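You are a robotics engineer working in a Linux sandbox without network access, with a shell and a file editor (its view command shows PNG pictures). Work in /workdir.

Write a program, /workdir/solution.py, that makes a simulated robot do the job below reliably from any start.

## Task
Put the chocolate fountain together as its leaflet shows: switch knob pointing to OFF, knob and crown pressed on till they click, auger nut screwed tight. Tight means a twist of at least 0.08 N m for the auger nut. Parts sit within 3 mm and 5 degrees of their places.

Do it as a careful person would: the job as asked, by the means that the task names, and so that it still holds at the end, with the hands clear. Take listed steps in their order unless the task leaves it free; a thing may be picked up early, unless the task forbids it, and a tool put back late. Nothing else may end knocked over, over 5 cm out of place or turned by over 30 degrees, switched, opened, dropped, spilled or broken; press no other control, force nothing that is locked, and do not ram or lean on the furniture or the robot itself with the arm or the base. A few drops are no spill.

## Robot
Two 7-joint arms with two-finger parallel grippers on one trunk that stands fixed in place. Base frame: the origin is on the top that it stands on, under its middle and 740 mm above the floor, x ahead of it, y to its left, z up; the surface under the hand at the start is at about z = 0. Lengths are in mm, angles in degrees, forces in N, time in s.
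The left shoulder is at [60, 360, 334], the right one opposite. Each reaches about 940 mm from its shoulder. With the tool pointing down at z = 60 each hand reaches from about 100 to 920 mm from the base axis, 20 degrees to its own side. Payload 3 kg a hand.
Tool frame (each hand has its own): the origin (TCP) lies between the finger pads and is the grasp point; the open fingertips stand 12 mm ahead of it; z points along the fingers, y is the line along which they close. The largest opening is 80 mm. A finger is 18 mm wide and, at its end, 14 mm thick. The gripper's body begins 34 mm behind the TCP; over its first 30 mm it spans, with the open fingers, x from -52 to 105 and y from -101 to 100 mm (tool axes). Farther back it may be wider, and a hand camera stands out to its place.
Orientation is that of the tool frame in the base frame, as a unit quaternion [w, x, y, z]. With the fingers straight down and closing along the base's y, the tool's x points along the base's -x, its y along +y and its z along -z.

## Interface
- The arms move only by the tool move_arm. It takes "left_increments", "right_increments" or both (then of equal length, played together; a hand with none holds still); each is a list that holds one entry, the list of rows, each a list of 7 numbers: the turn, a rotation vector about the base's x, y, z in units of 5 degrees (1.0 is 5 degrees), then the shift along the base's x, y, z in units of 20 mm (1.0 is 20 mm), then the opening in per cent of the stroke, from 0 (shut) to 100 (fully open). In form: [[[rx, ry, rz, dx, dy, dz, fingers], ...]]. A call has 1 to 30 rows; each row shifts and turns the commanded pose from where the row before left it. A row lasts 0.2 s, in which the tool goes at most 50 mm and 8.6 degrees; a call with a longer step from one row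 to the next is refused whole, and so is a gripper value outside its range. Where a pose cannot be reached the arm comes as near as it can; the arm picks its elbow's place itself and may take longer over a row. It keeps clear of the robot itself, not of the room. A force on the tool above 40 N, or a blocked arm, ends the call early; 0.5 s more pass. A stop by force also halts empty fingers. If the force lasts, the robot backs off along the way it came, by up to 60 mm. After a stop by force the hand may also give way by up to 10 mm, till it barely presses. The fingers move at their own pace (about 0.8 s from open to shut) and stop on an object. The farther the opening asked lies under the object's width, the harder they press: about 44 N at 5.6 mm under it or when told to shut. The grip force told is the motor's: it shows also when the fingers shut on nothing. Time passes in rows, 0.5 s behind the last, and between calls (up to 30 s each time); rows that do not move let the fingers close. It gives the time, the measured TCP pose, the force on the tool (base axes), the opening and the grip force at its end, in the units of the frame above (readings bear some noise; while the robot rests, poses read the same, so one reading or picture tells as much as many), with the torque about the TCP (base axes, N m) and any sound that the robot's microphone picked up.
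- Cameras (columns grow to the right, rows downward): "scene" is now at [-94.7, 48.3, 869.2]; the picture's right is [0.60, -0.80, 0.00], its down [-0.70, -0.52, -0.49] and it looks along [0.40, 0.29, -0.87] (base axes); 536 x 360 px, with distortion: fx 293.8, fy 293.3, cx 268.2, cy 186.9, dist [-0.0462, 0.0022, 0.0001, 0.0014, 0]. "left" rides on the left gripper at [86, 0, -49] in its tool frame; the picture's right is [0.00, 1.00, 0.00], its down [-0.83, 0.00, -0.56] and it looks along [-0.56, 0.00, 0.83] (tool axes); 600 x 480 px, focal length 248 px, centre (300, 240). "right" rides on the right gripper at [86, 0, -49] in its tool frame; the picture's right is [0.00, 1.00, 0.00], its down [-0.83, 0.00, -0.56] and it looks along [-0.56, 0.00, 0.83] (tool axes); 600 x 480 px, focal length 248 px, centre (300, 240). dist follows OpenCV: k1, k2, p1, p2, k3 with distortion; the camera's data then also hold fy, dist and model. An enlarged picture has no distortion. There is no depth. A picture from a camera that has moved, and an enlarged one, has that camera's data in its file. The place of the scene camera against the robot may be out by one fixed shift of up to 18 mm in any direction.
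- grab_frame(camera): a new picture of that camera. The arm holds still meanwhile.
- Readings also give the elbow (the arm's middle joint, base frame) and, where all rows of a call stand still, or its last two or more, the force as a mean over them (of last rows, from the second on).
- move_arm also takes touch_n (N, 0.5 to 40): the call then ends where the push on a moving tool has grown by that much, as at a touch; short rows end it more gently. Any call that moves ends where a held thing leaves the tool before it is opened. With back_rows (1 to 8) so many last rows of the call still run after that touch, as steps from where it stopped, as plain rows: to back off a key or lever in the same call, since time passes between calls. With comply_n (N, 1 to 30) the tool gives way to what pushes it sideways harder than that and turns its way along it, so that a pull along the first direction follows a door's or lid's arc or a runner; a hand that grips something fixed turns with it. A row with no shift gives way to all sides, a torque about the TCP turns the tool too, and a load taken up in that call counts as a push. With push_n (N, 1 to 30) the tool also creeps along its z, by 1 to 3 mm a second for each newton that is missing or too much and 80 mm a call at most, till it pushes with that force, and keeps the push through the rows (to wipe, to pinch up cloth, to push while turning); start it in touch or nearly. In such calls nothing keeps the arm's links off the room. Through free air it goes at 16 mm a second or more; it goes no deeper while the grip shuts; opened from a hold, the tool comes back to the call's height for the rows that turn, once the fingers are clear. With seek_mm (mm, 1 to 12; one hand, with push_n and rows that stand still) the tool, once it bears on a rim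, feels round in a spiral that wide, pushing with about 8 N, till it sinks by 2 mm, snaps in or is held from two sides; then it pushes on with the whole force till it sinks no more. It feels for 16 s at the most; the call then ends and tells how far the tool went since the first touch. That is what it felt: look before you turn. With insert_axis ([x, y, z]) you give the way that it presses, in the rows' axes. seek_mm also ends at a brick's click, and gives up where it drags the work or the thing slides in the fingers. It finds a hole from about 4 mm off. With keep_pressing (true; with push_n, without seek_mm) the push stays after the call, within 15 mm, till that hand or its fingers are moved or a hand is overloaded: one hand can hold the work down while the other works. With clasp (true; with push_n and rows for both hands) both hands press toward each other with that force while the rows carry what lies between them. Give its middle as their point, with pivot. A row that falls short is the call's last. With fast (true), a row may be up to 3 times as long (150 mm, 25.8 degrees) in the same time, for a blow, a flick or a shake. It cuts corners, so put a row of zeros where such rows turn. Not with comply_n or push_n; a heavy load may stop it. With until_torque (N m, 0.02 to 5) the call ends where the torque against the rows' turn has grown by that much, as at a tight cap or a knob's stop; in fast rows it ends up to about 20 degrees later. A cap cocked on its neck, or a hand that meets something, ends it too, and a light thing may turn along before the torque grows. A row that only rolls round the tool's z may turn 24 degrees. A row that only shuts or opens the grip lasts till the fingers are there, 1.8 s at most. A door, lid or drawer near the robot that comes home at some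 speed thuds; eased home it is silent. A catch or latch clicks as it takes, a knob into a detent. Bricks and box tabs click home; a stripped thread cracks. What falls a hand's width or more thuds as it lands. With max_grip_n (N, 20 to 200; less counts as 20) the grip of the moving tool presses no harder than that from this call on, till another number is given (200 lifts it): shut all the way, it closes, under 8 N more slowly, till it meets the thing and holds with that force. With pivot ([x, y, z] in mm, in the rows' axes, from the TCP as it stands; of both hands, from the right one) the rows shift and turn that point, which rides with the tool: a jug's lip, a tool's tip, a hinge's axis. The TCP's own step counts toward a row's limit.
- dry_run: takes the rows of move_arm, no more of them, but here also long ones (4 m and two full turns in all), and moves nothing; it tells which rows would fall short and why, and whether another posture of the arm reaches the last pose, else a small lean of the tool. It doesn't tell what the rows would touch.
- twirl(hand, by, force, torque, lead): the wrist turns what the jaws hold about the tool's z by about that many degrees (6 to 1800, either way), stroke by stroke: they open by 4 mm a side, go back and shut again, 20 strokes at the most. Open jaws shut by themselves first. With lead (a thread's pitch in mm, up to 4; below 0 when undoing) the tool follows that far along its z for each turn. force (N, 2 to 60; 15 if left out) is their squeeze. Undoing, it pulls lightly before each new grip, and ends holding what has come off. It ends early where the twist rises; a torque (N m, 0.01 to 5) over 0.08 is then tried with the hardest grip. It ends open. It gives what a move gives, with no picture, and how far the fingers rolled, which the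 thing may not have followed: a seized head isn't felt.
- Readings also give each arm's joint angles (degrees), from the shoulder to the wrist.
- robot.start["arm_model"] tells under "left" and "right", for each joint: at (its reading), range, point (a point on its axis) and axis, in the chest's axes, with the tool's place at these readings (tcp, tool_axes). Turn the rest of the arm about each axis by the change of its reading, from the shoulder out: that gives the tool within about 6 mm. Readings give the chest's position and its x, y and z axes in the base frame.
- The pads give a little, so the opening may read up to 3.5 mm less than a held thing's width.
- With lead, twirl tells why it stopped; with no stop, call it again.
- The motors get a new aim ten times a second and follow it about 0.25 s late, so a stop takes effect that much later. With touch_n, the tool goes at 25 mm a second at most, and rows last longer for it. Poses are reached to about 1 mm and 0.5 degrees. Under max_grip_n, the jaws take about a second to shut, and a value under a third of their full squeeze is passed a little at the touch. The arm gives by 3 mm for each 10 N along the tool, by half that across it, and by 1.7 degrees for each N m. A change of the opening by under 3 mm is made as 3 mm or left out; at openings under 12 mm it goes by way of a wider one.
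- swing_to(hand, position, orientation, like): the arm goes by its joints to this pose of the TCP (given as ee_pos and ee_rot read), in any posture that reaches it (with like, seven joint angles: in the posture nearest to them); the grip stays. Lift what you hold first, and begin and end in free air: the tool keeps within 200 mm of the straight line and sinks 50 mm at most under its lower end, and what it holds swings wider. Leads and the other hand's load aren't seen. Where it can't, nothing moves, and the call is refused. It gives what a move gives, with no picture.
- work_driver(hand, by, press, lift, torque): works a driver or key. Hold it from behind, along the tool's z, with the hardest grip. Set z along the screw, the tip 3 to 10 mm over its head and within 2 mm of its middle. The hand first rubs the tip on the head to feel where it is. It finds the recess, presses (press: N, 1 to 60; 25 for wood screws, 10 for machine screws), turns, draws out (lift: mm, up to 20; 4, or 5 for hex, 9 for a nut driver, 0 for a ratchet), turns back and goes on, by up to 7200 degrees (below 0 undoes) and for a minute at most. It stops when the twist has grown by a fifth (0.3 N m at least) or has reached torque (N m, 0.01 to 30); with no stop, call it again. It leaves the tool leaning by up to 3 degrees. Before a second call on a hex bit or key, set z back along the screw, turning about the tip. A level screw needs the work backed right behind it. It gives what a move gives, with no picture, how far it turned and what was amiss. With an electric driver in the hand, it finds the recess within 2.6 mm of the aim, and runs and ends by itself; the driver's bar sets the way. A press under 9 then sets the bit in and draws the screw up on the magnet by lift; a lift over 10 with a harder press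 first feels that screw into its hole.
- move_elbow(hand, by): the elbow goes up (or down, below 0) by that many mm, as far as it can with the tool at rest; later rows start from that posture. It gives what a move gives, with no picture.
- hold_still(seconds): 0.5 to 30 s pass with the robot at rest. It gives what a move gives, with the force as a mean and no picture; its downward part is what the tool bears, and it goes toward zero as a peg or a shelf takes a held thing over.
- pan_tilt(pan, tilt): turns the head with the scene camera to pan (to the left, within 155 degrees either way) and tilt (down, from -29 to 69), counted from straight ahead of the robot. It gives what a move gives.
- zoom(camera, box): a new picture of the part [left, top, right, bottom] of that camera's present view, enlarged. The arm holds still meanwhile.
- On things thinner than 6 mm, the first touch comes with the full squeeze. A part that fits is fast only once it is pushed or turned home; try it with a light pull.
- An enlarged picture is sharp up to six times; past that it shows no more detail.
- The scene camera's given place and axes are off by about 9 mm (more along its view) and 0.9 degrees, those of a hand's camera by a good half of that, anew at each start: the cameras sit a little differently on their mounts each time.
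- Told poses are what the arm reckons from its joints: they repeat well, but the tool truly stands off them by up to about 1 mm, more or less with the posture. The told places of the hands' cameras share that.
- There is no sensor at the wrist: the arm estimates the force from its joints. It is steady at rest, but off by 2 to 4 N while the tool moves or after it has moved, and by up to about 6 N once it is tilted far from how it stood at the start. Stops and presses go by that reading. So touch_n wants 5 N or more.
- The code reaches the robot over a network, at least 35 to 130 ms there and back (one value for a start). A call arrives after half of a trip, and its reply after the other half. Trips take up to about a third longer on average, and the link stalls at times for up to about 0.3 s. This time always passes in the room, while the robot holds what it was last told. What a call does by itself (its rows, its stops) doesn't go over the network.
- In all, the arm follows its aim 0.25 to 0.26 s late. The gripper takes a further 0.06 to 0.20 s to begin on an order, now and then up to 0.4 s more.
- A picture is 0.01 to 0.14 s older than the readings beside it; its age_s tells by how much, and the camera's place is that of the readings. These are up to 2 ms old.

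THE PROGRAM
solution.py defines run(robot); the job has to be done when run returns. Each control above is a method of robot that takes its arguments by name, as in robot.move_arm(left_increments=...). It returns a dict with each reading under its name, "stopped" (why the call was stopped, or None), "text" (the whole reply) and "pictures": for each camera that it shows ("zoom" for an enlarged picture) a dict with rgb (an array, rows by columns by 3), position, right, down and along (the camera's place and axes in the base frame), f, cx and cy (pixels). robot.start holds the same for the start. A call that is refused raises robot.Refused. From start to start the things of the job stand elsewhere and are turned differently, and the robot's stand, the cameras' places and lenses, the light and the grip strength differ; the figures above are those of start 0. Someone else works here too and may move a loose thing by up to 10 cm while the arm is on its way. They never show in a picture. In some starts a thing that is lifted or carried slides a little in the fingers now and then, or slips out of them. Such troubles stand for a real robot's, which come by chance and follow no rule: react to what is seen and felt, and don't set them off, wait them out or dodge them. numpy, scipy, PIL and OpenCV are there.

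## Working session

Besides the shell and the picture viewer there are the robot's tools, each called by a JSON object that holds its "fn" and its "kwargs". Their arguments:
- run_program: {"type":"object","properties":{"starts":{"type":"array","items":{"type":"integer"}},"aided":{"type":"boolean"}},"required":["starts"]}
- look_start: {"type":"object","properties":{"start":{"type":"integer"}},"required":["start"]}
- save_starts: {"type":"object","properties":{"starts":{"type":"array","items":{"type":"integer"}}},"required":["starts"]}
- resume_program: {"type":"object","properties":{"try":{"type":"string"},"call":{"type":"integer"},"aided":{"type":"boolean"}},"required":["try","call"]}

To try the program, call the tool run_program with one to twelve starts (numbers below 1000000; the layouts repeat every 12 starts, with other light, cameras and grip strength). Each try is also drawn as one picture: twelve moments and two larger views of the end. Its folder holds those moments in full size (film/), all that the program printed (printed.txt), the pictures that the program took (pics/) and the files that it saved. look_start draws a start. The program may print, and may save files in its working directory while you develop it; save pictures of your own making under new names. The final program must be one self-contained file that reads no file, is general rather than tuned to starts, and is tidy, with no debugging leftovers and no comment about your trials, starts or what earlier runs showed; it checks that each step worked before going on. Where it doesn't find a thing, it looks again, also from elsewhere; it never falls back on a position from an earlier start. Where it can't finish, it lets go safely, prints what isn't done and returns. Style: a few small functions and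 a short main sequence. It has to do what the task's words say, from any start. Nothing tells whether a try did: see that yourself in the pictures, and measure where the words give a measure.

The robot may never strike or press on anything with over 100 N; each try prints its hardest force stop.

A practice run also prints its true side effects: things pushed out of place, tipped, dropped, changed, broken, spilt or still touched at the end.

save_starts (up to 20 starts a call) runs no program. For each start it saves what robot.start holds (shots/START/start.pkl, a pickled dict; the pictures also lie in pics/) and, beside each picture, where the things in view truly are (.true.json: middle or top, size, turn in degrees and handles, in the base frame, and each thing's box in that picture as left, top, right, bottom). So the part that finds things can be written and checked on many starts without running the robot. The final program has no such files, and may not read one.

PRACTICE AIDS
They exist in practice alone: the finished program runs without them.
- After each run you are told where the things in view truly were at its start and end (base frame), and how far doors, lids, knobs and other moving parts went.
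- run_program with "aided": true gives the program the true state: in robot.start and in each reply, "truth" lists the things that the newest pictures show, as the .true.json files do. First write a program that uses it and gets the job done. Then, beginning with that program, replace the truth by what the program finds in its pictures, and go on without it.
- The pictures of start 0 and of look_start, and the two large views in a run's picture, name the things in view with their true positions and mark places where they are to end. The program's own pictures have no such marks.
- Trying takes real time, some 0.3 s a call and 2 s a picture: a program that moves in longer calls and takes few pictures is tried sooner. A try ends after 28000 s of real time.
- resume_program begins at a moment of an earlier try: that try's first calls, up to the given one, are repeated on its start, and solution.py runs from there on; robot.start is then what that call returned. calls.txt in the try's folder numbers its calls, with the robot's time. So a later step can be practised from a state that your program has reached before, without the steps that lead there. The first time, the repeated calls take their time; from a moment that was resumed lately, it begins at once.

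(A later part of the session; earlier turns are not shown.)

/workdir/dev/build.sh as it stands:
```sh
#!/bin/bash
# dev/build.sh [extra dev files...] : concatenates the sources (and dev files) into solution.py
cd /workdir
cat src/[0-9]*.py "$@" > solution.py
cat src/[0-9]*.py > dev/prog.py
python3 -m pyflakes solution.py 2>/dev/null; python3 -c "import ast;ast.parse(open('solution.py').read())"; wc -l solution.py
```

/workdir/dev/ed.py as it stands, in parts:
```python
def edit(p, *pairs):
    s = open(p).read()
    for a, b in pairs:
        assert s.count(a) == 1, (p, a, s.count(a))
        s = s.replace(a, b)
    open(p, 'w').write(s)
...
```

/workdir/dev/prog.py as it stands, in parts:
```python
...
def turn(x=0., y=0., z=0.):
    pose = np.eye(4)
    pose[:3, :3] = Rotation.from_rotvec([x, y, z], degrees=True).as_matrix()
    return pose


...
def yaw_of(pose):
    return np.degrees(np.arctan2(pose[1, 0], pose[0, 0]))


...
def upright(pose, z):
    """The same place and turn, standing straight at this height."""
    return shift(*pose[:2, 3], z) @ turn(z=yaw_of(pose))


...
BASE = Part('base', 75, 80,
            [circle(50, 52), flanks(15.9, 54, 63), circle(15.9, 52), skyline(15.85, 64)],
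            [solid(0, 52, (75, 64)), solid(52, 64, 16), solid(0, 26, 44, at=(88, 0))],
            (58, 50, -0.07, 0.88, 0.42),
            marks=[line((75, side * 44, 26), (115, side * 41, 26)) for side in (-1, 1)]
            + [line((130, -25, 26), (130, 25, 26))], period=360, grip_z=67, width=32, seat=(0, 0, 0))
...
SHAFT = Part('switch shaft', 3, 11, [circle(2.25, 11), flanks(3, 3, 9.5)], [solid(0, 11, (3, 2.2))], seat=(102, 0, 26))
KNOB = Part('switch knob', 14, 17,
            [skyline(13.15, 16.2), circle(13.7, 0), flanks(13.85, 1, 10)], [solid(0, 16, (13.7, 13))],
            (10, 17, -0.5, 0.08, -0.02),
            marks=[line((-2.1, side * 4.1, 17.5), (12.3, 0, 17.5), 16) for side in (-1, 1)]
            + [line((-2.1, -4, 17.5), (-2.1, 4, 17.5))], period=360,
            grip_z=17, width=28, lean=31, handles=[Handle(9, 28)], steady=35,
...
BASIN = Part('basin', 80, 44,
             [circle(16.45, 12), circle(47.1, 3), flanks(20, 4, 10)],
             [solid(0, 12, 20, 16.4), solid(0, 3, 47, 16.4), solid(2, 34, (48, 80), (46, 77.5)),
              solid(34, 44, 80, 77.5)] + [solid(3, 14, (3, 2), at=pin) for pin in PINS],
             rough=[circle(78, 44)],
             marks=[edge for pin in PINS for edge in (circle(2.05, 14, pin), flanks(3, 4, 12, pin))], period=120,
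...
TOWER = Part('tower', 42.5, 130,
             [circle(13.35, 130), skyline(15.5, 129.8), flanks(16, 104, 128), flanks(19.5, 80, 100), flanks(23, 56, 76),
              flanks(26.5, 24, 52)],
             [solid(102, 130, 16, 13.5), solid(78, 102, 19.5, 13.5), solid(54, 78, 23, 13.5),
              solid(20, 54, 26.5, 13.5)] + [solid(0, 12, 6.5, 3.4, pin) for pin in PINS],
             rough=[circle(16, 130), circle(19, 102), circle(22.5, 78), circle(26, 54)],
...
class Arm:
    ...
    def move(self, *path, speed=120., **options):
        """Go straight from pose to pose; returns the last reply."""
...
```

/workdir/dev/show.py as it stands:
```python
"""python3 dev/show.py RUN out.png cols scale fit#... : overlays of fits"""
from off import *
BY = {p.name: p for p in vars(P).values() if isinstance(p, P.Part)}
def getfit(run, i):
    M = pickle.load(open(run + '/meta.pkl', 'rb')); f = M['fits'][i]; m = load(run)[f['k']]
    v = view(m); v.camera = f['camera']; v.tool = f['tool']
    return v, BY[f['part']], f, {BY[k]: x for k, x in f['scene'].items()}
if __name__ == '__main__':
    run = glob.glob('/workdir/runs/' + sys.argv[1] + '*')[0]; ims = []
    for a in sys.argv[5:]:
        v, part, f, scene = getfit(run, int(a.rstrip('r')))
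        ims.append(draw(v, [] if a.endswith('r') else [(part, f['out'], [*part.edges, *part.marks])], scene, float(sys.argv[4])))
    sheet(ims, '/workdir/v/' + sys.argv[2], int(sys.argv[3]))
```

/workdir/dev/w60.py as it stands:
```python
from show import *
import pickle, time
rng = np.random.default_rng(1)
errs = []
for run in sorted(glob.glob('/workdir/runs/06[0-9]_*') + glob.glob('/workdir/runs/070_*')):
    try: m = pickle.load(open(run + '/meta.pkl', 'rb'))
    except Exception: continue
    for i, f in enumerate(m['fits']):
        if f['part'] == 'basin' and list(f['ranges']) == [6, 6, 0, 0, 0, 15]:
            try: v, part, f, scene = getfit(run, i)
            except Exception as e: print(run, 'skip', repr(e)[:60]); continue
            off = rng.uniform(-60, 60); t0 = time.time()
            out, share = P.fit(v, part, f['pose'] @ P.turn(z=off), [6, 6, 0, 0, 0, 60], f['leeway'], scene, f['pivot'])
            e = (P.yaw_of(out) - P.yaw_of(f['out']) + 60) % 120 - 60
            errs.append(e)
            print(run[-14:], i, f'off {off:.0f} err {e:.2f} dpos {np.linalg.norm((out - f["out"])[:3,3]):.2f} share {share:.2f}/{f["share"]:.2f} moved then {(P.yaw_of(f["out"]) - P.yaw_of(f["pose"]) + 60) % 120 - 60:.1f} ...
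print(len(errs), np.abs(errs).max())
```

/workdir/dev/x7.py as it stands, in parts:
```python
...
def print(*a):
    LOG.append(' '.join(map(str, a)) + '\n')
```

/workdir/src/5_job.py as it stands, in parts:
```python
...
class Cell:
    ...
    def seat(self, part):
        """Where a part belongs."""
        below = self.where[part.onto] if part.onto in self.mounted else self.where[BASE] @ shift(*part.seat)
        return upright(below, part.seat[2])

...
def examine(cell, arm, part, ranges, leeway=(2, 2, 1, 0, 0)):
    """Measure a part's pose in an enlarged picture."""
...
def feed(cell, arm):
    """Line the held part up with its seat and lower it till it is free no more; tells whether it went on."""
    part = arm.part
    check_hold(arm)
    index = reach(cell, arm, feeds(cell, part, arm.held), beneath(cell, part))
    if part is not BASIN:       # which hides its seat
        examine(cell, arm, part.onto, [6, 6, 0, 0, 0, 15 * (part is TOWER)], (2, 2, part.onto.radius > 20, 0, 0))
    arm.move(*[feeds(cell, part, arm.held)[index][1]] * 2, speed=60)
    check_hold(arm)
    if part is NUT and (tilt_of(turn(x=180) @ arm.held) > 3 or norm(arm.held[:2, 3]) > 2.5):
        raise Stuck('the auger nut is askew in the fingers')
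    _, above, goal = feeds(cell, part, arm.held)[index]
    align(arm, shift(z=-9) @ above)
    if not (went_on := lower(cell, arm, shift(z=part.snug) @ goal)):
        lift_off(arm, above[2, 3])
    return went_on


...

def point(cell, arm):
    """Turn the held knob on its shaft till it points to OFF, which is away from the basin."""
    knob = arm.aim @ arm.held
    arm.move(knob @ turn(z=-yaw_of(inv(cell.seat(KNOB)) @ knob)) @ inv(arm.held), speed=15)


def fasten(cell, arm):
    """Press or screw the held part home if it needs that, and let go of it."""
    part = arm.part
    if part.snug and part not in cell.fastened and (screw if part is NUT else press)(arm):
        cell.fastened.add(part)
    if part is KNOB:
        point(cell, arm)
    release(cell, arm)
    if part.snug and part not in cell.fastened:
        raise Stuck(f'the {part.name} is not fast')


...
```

```bash
cd /workdir/dev && sed -i 's/P.fit(v, part/P.fit([v], part/' w60.py && timeout 500 python3 w60.py 2>&1 | tail -70
```

```text
s/060_start139 91 off 1 err -0.00 dpos 0.00 share 0.97/0.97 moved then -0.0 0.2s
s/060_start140 84 off 54 err -0.00 dpos 0.00 share 0.99/0.99 moved then -0.1 0.1s
s/060_start141 88 off -43 err 0.00 dpos 0.00 share 0.98/0.98 moved then 0.0 0.1s
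s/060_start142 79 off 54 err -0.00 dpos 0.00 share 0.97/0.97 moved then 0.0 0.1s
s/060_start143 79 off -23 err -0.00 dpos 0.01 share 0.97/0.97 moved then 0.0 0.1s
s/060_start144 93 off -9 err -0.00 dpos 0.02 share 0.99/0.99 moved then 0.0 0.1s
s/060_start145 79 off 39 err -0.00 dpos 0.00 share 0.96/0.96 moved then 0.0 0.1s
s/060_start146 91 off -11 err -0.00 dpos 0.01 share 0.96/0.96 moved then -0.0 0.1s
s/060_start147 89 off 6 err 0.00 dpos 0.02 share 0.97/0.97 moved then -0.0 0.1s
s/060_start148 91 off -57 err 0.00 dpos 0.00 share 0.98/0.98 moved then -0.0 0.1s
s/060_start149 79 off 30 err 0.00 dpos 0.00 share 1.00/1.00 moved then 0.0 0.2s
s/060_start150 95 off 5 err 0.00 dpos 0.01 share 0.99/0.99 moved then -0.0 0.2s
s/061_start150 91 off -20 err 0.00 dpos 0.00 share 0.96/0.96 moved then -0.0 0.1s
s/061_start151 79 off 35 err -0.00 dpos 0.04 share 0.95/0.95 moved then 0.1 0.1s
s/061_start152 84 off -24 err -0.00 dpos 0.01 share 0.97/0.97 moved then -0.0 0.1s
s/061_start154 79 off -6 err -0.00 dpos 0.01 share 0.99/0.99 moved then -0.0 0.1s
s/061_start155 79 off -44 err 0.00 dpos 0.00 share 0.98/0.98 moved then 0.0 0.1s
s/061_start156 81 off -12 err 0.00 dpos 0.01 share 0.99/0.99 moved then 0.0 0.1s
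s/061_start157 79 off -36 err 0.00 dpos 0.00 share 0.96/0.96 moved then -0.0 0.1s
s/061_start158 79 off -29 err 0.00 dpos 0.00 share 0.99/0.99 moved then 0.0 0.1s
s/061_start159 88 off 30 err 0.00 dpos 0.00 share 0.96/0.96 moved then -0.0 0.1s
s/061_start160 88 off -26 err 0.00 dpos 0.00 share 0.96/0.96 moved then 0.0 0.1s
s/061_start162 102 off -2 err -0.00 dpos 0.01 share 1.00/1.00 moved then 0.0 0.1s
s/064_start164 104 off 58 err -0.00 dpos 0.00 share 0.97/0.96 moved then 0.0 0.1s
s/065_start161 122 off 55 err 0.00 dpos 0.01 share 1.00/1.00 moved then -0.0 0.1s
s/065_start166 109 off 27 err 0.00 dpos 0.01 share 0.99/0.99 moved then 0.1 0.1s
s/065_start167 91 off 5 err 0.00 dpos 0.02 share 0.97/0.96 moved then 0.1 0.1s
s/065_start168 99 off -27 err 0.00 dpos 0.01 share 0.98/0.98 moved then -0.5 0.1s
s/065_start168 130 off -41 err -0.00 dpos 0.00 share 0.94/0.94 moved then 14.6 0.1s
s/066_start169 107 off 56 err -0.00 dpos 0.01 share 0.98/0.98 moved then 0.0 0.1s
s/066_start170 89 off 2 err -0.00 dpos 0.00 share 0.96/0.96 moved then 0.0 0.1s
s/066_start171 79 off -46 err 0.00 dpos 0.00 share 0.98/0.98 moved then 0.1 0.1s
s/066_start172 79 off 15 err -0.00 dpos 0.01 share 0.98/0.98 moved then -0.0 0.1s
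s/066_start173 91 off 33 err -0.00 dpos 0.00 share 0.97/0.97 moved then 0.0 0.1s
s/066_start174 91 off 14 err 0.00 dpos 0.02 share 0.98/0.98 moved then 0.0 0.1s
s/066_start175 79 off 50 err 0.00 dpos 0.01 share 0.95/0.95 moved then 0.0 0.1s
s/066_start176 84 off -55 err -0.00 dpos 0.01 share 0.97/0.97 moved then 0.0 0.1s
s/066_start177 80 off 3 err -0.00 dpos 0.01 share 0.99/0.99 moved then 0.1 0.1s
s/066_start178 79 off -5 err 0.00 dpos 0.01 share 0.98/0.98 moved then -0.1 0.1s
s/066_start179 79 off -53 err -0.00 dpos 0.00 share 0.98/0.98 moved then -0.0 0.1s
s/066_start180 81 off 17 err 0.00 dpos 0.00 share 0.99/0.99 moved then -0.0 0.1s
070_start58215 79 off 42 err -0.00 dpos 0.00 share 0.99/0.99 moved then 0.0 0.1s
42 0.004115923769191454
```

```bash
cd /workdir && grep -nE "Trouble|BLOCK|fit#[0-9]+ basin|TRUE (basin|tower|base)" runs/065_start168/log.txt | cut -c1-170 | head -30
PYTHONPATH=dev python3 - <<'E'
from ed import *
edit('src/5_job.py',
("examine(cell, arm, part.onto, [6, 6, 0, 0, 0, 15 * (part is TOWER)]", "examine(cell, arm, part.onto, [6, 6, 0, 0, 0, 60 * (part is TOWER)]"),
('''def point(cell, arm):
    """Turn the held knob on its shaft till it points to OFF, which is away from the basin."""
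    knob = arm.aim @ arm.held
    arm.move(knob @ turn(z=-yaw_of(inv(cell.seat(KNOB)) @ knob)) @ inv(arm.held), speed=15)
''','''def point(cell, arm):
    """Turn the held part into line with the base: the knob then points to OFF; the tower takes the basin along."""
    pose, half = arm.aim @ arm.held, arm.part.period / 2
    askew = (yaw_of(inv(cell.where[SHAFT]) @ pose) + half) % (2 * half) - half
    arm.move(pose @ turn(z=-askew) @ inv(arm.held), speed=15)
'''),
("    if part is KNOB:\n        point(cell, arm)", "    if part in (KNOB, TOWER):\n        point(cell, arm)"))
E
cat > dev/x8.py <<'E'


# test: the basin is mounted turned, while the program believes it to be square; stop after the large tier
_feeds, _verify8 = feeds, verify
OFF = [0]


def feeds(cell, part, held):
    if part is BASIN and cell.left.part is BASIN:
        held = held @ turn(z=-OFF[0])
    return _feeds(cell, part, held)


def seated(cell, arm, part, _seated=seated):
    if part is BASIN:
        cell.where[part] = cell.where[part]
    ok = _seated(cell, arm, part)
    if part is BASIN and ok:
        print('Trouble: (test) basin yaw vs base', yaw_of(inv(cell.where[BASE]) @ cell.where[BASIN]))
        cell.where[BASIN] = upright(cell.where[BASIN], 52) @ turn(z=-OFF[0])
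    if part is TOWER:
        print('Trouble: (test) tower yaw vs base', yaw_of(inv(cell.where[BASE]) @ cell.where[TOWER]), ok)
    return ok


_run8 = run
CKS = False


def run(robot):
    global STEPS
    OFF[0] = [12, -25, 48, -55][int(abs(robot.start['pictures']['scene']['position'][0] * 10)) % 4]
    print('Trouble: (test) offset', OFF[0])
    STEPS = STEPS[:5]
    _run8(robot)
E
dev/build.sh dev/dbg.py dev/x7.py dev/x8.py
```

```text
1:TRUE base [335.0, 466.0, 40.0] [0.0, 80.0] yaw -92.0 tilt 0
32:TRUE basin [385.0, 690.0, 22.0] [0.0, 44.0] yaw -65.0 tilt 0
37:[121] t=176.3 fit#44 basin at [386.74 689.86  -0.2 ] yaw 84.8 tilt 0.0 moved [ 1.75  0.09 -0.2 ] [  -0.     -0.   -119.85] share 0.96 (0.4s)
39:[124] t=178.0 fit#45 basin at [386.82 689.65  -0.47] yaw 84.8 tilt 0.0 moved [ 0.08 -0.21 -0.47] [ 0.    0.   -0.02] share 0.96 (0.2s)
41:[129] t=186.6 fit#46 basin HELD at [387.27 689.15  64.1 ] yaw 84.8 tilt 0.0 moved [0.07 0.2  0.12] [ 0.   -0.07 -0.02] share 0.90 (0.3s)
42:[129] t=186.6 fit#47 basin HELD at [387.26 689.15  64.11] yaw 84.8 tilt 0.0 moved [0.07 0.2  0.12] [ 0.   -0.07 -0.02] share 0.90 (0.1s)
44:Trouble: the basin slipped out of the fingers.
45:TRUE basin [355.0, 479.0, 84.0] [34.0, 134.0] yaw -92.0 tilt 16
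47:TRUE basin [355.0, 479.0, 84.0] [34.0, 134.0] yaw -92.0 tilt 16
49:TRUE basin [355.0, 479.0, 84.0] [34.0, 134.0] yaw -92.0 tilt 16
50:TRUE basin [355.0, 479.0, 84.0] [34.0, 134.0] yaw -92.0 tilt 16
54:[165] t=273.7 fit#56 basin HELD at [358.91 474.35 100.36] yaw -61.0 tilt 15.9 moved [-0.51  0.85 -0.7 ] [-0.11  0.27 -0.45] share 0.92 (0.4s)
55:[165] t=273.7 fit#57 basin HELD at [358.91 474.35 100.36] yaw -61.0 tilt 15.9 moved [-0.51  0.85 -0.7 ] [-0.11  0.27 -0.45] share 0.92 (0.1s)
57:[169] t=280.8 fit#58 basin HELD at [363.91 464.82  93.24] yaw 177.9 tilt 0.2 moved [ 0.01 -0.02 -0.02] [-0.01 -0.06 -0.02] share 0.96 (0.6s)
58:[169] t=280.8 fit#59 basin HELD at [363.91 464.82  93.24] yaw 177.9 tilt 0.2 moved [ 0.01 -0.01 -0.03] [-0.01 -0.06 -0.03] share 0.96 (0.2s)
61:[177] t=291.4 fit#60 basin at [362.6  465.31  51.81] yaw 178.3 tilt 0.3 moved [-0.77  0.02 -0.19] [-0.04  0.26  0.09] share 0.96 (0.2s)
62:TRUE basin [362.0, 465.0, 74.0] [52.0, 96.0] yaw 148.0 tilt 0
74:Trouble: the auger slipped out of the fingers.
99:TRUE tower [236.0, 808.0, 65.0] [0.0, 130.0] yaw -31.0 tilt 0
109:[286] t=523.1 fit#99 basin at [362.27 465.52  51.28] yaw 177.8 tilt 0.0 moved [-0.33  0.2  -0.72] [ 0.    0.   -0.52] share 0.98 (0.1s)
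111:Trouble: the tower slipped out of the fingers.
112:TRUE tower [438.0, 486.0, 117.0] [45.0, 189.0] yaw -103.0 tilt 66
114:TRUE tower [438.0, 486.0, 117.0] [45.0, 189.0] yaw -103.0 tilt 66
116:TRUE tower [411.0, 485.0, 108.0] [47.0, 168.0] yaw -124.0 tilt 72
118:Trouble: the left arm was stopped on its way.
119:TRUE tower [411.0, 486.0, 108.0] [47.0, 170.0] yaw -127.0 tilt 71
121:TRUE tower [411.0, 486.0, 108.0] [47.0, 170.0] yaw -127.0 tilt 71
123:TRUE tower [411.0, 486.0, 108.0] [47.0, 170.0] yaw -127.0 tilt 71
125:TRUE tower [411.0, 486.0, 108.0] [46.0, 170.0] yaw -126.0 tilt 71
127:Trouble: the left arm was stopped on its way.
1805 solution.py
```

{"fn": "run_program", "kwargs": {"starts": [1,4,11,7], "aided": true}}

```text
start 1: the program ran to its end; ended at 322 s after 227 calls; force stops 0; side effects: none; picture: runs/076_start1/film.png
truly, at the start (base frame, mm): fountain base middle [345.0, 480.0, 40.0], turned -94.0 degrees; steel basin middle [385.0, 690.0, 22.0], turned -65.0 degrees; auger middle [223.0, 688.0, 79.0], turned -52.0 degrees; tower middle [121.0, 655.0, 65.0], turned -57.0 degrees; large tier middle [400.0, 310.0, 13.0], turned -90.0 degrees; medium tier middle [269.0, 330.0, 13.0], turned -95.0 degrees; small tier middle [310.0, 195.0, 12.0], turned -90.0 degrees; switch knob middle [170.0, 248.0, 9.0], turned 8.0 degrees; crown middle [416.0, 200.0, 9.0], turned -81.0 degrees; auger nut middle [185.0, 471.0, 12.0], turned -77.0 degrees; pump leaflet middle [589.0, 140.0, 133.0], turned -90.0 degrees; drying stand middle [223.0, 688.0, 12.0], turned -72.0 degrees; thumb nut middle [309.0, -76.0, 123.0], turned -90.0 degrees; prize wheel leaflet middle [675.0, -187.0, 133.0], turned 0.0 degrees; thumb nut middle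 [265.0, 1.0, 123.0], turned -90.0 degrees; clamp ring middle [265.0, -39.0, 116.0], turned -90.0 degrees
truly, at the end (base frame, mm): fountain base middle [345.0, 480.0, 40.0], turned -94.0 degrees; steel basin middle [373.0, 479.0, 74.0], turned -93.0 degrees; auger middle [372.0, 479.0, 133.0], turned -93.0 degrees; tower middle [381.0, 479.0, 120.0], turned -93.0 degrees; large tier middle [373.0, 479.0, 108.0], turned -33.0 degrees; medium tier middle [269.0, 330.0, 13.0], turned -95.0 degrees; small tier middle [310.0, 195.0, 12.0], turned -90.0 degrees; switch knob middle [270.0, 485.0, 35.0], turned -94.0 degrees; crown middle [416.0, 200.0, 9.0], turned -81.0 degrees; auger nut middle [185.0, 471.0, 12.0], turned -77.0 degrees; thumb nut middle [309.0, -76.0, 123.0], turned -90.0 degrees; drying stand middle [223.0, 688.0, 12.0], turned -72.0 degrees; thumb nut middle [221.0, -76.0, 123.0], turned -90.0 degrees; clamp ring middle [265.0, -39.0, 116.0], turned -90.0 degrees; pump housing middle [265.0, -67.0, 97.0], turned -90.0 degrees; coin trap middle [265.0, -50.0, 86.0], turned -90.0 degrees
Trouble: (test) offset 48
Trouble: (test) basin yaw vs base 167.71849915062344
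Trouble: (test) tower yaw vs base -0.4235323574389943 True
t 321.7 calls 227

start 4: the program ran to its end; ended at 368 s after 250 calls; force stops 0; side effects: none; picture: runs/076_start4/film.png
truly, at the start (base frame, mm): fountain base middle [351.0, 479.0, 40.0], turned -96.0 degrees; steel basin middle [385.0, 690.0, 22.0], turned -65.0 degrees; auger middle [233.0, 641.0, 79.0], turned -64.0 degrees; tower middle [140.0, 680.0, 65.0], turned -16.0 degrees; large tier middle [400.0, 310.0, 13.0], turned -90.0 degrees; medium tier middle [263.0, 315.0, 13.0], turned -80.0 degrees; small tier middle [310.0, 195.0, 12.0], turned -90.0 degrees; switch knob middle [168.0, 284.0, 9.0], turned -39.0 degrees; crown middle [446.0, 157.0, 9.0], turned -67.0 degrees; auger nut middle [194.0, 560.0, 12.0], turned -106.0 degrees; pump leaflet middle [589.0, 140.0, 133.0], turned -90.0 degrees; prize wheel leaflet middle [675.0, -187.0, 133.0], turned 0.0 degrees; drying stand middle [233.0, 641.0, 12.0], turned -84.0 degrees; thumb nut middle [309.0, -76.0, 123.0], turned -90.0 degrees; gable middle [953.0, 90.0, 66.0], turned 180.0 degrees; thumb nut middle [265.0, 1.0, 123.0], turned -90.0 degrees
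truly, at the end (base frame, mm): fountain base middle [351.0, 479.0, 40.0], turned -96.0 degrees; steel basin middle [378.0, 475.0, 74.0], turned -95.0 degrees; auger middle [378.0, 476.0, 133.0], turned -96.0 degrees; tower middle [386.0, 475.0, 120.0], turned -95.0 degrees; large tier middle [378.0, 476.0, 108.0], turned -58.0 degrees; medium tier middle [263.0, 315.0, 13.0], turned -80.0 degrees; small tier middle [310.0, 195.0, 12.0], turned -90.0 degrees; switch knob middle [277.0, 486.0, 35.0], turned -96.0 degrees; crown middle [446.0, 157.0, 9.0], turned -67.0 degrees; auger nut middle [194.0, 560.0, 12.0], turned -106.0 degrees; thumb nut middle [309.0, -76.0, 123.0], turned -90.0 degrees; drying stand middle [233.0, 641.0, 12.0], turned -84.0 degrees; thumb nut middle [221.0, -76.0, 123.0], turned -90.0 degrees; clamp ring middle [265.0, -39.0, 116.0], turned -90.0 degrees; pump housing middle [265.0, -67.0, 97.0], turned -90.0 degrees; lock cap middle [265.0, -50.0, 94.0], turned -90.0 degrees
Trouble: (test) offset 12
Trouble: (test) basin yaw vs base 12.139327372029008
Trouble: the tower is not where it was expected.
Trouble: (test) tower yaw vs base 120.35013787694213 True
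t 368.1 calls 250

start 11: the program ran to its end; ended at 305 s after 225 calls; force stops 0; side effects: none; picture: runs/076_start11/film.png
truly, at the start (base frame, mm): fountain base middle [355.0, 481.0, 40.0], turned -89.0 degrees; steel basin middle [385.0, 690.0, 22.0], turned -65.0 degrees; auger middle [147.0, 621.0, 79.0], turned -42.0 degrees; tower middle [222.0, 766.0, 65.0], turned -42.0 degrees; large tier middle [390.0, 316.0, 13.0], turned -85.0 degrees; medium tier middle [221.0, 333.0, 13.0], turned -98.0 degrees; small tier middle [310.0, 195.0, 12.0], turned -90.0 degrees; switch knob middle [231.0, 196.0, 9.0], turned 4.0 degrees; crown middle [403.0, 138.0, 9.0], turned -91.0 degrees; auger nut middle [174.0, 524.0, 12.0], turned -102.0 degrees; pump leaflet middle [589.0, 140.0, 133.0], turned -90.0 degrees; thumb nut middle [309.0, -76.0, 123.0], turned -90.0 degrees; prize wheel leaflet middle [675.0, -187.0, 133.0], turned 0.0 degrees; thumb nut middle [265.0, 1.0, 123.0], turned -90.0 degrees; drying stand middle [147.0, 621.0, 12.0], turned -62.0 degrees; clamp ring middle [265.0, -39.0, 116.0], turned -90.0 degrees
truly, at the end (base frame, mm): fountain base middle [355.0, 481.0, 40.0], turned -89.0 degrees; steel basin middle [382.0, 482.0, 74.0], turned -87.0 degrees; auger middle [383.0, 482.0, 133.0], turned -88.0 degrees; tower middle [391.0, 482.0, 120.0], turned -88.0 degrees; large tier middle [382.0, 481.0, 108.0], turned -140.0 degrees; medium tier middle [221.0, 333.0, 13.0], turned -98.0 degrees; small tier middle [310.0, 195.0, 12.0], turned -90.0 degrees; switch knob middle [281.0, 479.0, 35.0], turned -89.0 degrees; crown middle [403.0, 138.0, 9.0], turned -91.0 degrees; auger nut middle [174.0,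 524.0, 12.0], turned -102.0 degrees; thumb nut middle [309.0, -76.0, 123.0], turned -90.0 degrees; thumb nut middle [221.0, -76.0, 123.0], turned -90.0 degrees; clamp ring middle [265.0, -39.0, 116.0], turned -90.0 degrees; drying stand middle [147.0, 621.0, 12.0], turned -62.0 degrees; pump housing middle [265.0, -67.0, 97.0], turned -90.0 degrees; lock cap middle [265.0, -50.0, 94.0], turned -90.0 degrees
Trouble: (test) offset 12
Trouble: (test) basin yaw vs base -108.09286607735648
Trouble: (test) tower yaw vs base 0.23291075054305396 True
t 305.4 calls 225

start 7: the program ran to its end; ended at 315 s after 228 calls; force stops 0; side effects: none; picture: runs/076_start7/film.png
truly, at the start (base frame, mm): fountain base middle [338.0, 490.0, 40.0], turned -90.0 degrees; steel basin middle [385.0, 690.0, 22.0], turned -65.0 degrees; auger middle [220.0, 659.0, 79.0], turned -71.0 degrees; tower middle [116.0, 635.0, 65.0], turned -36.0 degrees; large tier middle [386.0, 336.0, 13.0], turned -92.0 degrees; medium tier middle [195.0, 337.0, 13.0], turned -87.0 degrees; small tier middle [301.0, 213.0, 12.0], turned -96.0 degrees; switch knob middle [135.0, 210.0, 9.0], turned -33.0 degrees; crown middle [418.0, 232.0, 9.0], turned -108.0 degrees; pump leaflet middle [589.0, 140.0, 133.0], turned -90.0 degrees; thumb nut middle [309.0, -76.0, 123.0], turned -90.0 degrees; drying stand middle [220.0, 659.0, 12.0], turned -91.0 degrees; prize wheel leaflet middle [675.0, -187.0, 133.0], turned 0.0 degrees; thumb nut middle [265.0, 1.0, 123.0], turned -90.0 degrees; clamp ring middle [265.0, -39.0, 116.0], turned -90.0 degrees; pump housing middle [265.0, -67.0, 97.0], turned -90.0 degrees
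truly, at the end (base frame, mm): fountain base middle [338.0, 490.0, 40.0], turned -90.0 degrees; steel basin middle [365.0, 490.0, 74.0], turned -88.0 degrees; auger middle [365.0, 490.0, 133.0], turned -89.0 degrees; tower middle [373.0, 490.0, 120.0], turned -89.0 degrees; large tier middle [365.0, 490.0, 108.0], turned -31.0 degrees; medium tier middle [195.0, 337.0, 13.0], turned -87.0 degrees; small tier middle [301.0, 213.0, 12.0], turned -96.0 degrees; switch knob middle [263.0, 490.0, 35.0], turned -90.0 degrees; crown middle [418.0, 232.0, 9.0], turned -108.0 degrees; auger nut middle [198.0, 523.0, 12.0], turned -85.0 degrees; thumb nut middle [309.0, -76.0, 123.0], turned -90.0 degrees; drying stand middle [220.0, 659.0, 12.0], turned -91.0 degrees; thumb nut middle [221.0, -76.0, 123.0], turned -90.0 degrees; clamp ring middle [265.0, -39.0, 116.0], turned -90.0 degrees; pump housing middle [265.0, -67.0, 97.0], turned -90.0 degrees; coin trap middle [265.0, -50.0, 86.0], turned -90.0 degrees
Trouble: (test) offset 12
Trouble: (test) basin yaw vs base 11.774615658001439
Trouble: (test) tower yaw vs base 0.037328309514912186 True
t 314.9 calls 228
```

```bash
cd /workdir && dev/build.sh && cp solution.py dev/solution_077.py && cp -r src dev/src_077 && diff dev/solution_075.py solution.py; awk 'length>120' solution.py | wc -l
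```

```text
1530 solution.py
1371c1371
<         examine(cell, arm, part.onto, [6, 6, 0, 0, 0, 15 * (part is TOWER)], (2, 2, part.onto.radius > 20, 0, 0))
---
>         examine(cell, arm, part.onto, [6, 6, 0, 0, 0, 60 * (part is TOWER)], (2, 2, part.onto.radius > 20, 0, 0))
1404,1406c1404,1407
<     """Turn the held knob on its shaft till it points to OFF, which is away from the basin."""
<     knob = arm.aim @ arm.held
<     arm.move(knob @ turn(z=-yaw_of(inv(cell.seat(KNOB)) @ knob)) @ inv(arm.held), speed=15)
---
>     """Turn the held part into line with the base: the knob then points to OFF; the tower takes the basin along."""
>     pose, half = arm.aim @ arm.held, arm.part.period / 2
>     askew = (yaw_of(inv(cell.where[SHAFT]) @ pose) + half) % (2 * half) - half
>     arm.move(pose @ turn(z=-askew) @ inv(arm.held), speed=15)
1414c1415
<     if part is KNOB:
---
>     if part in (KNOB, TOWER):
0
```

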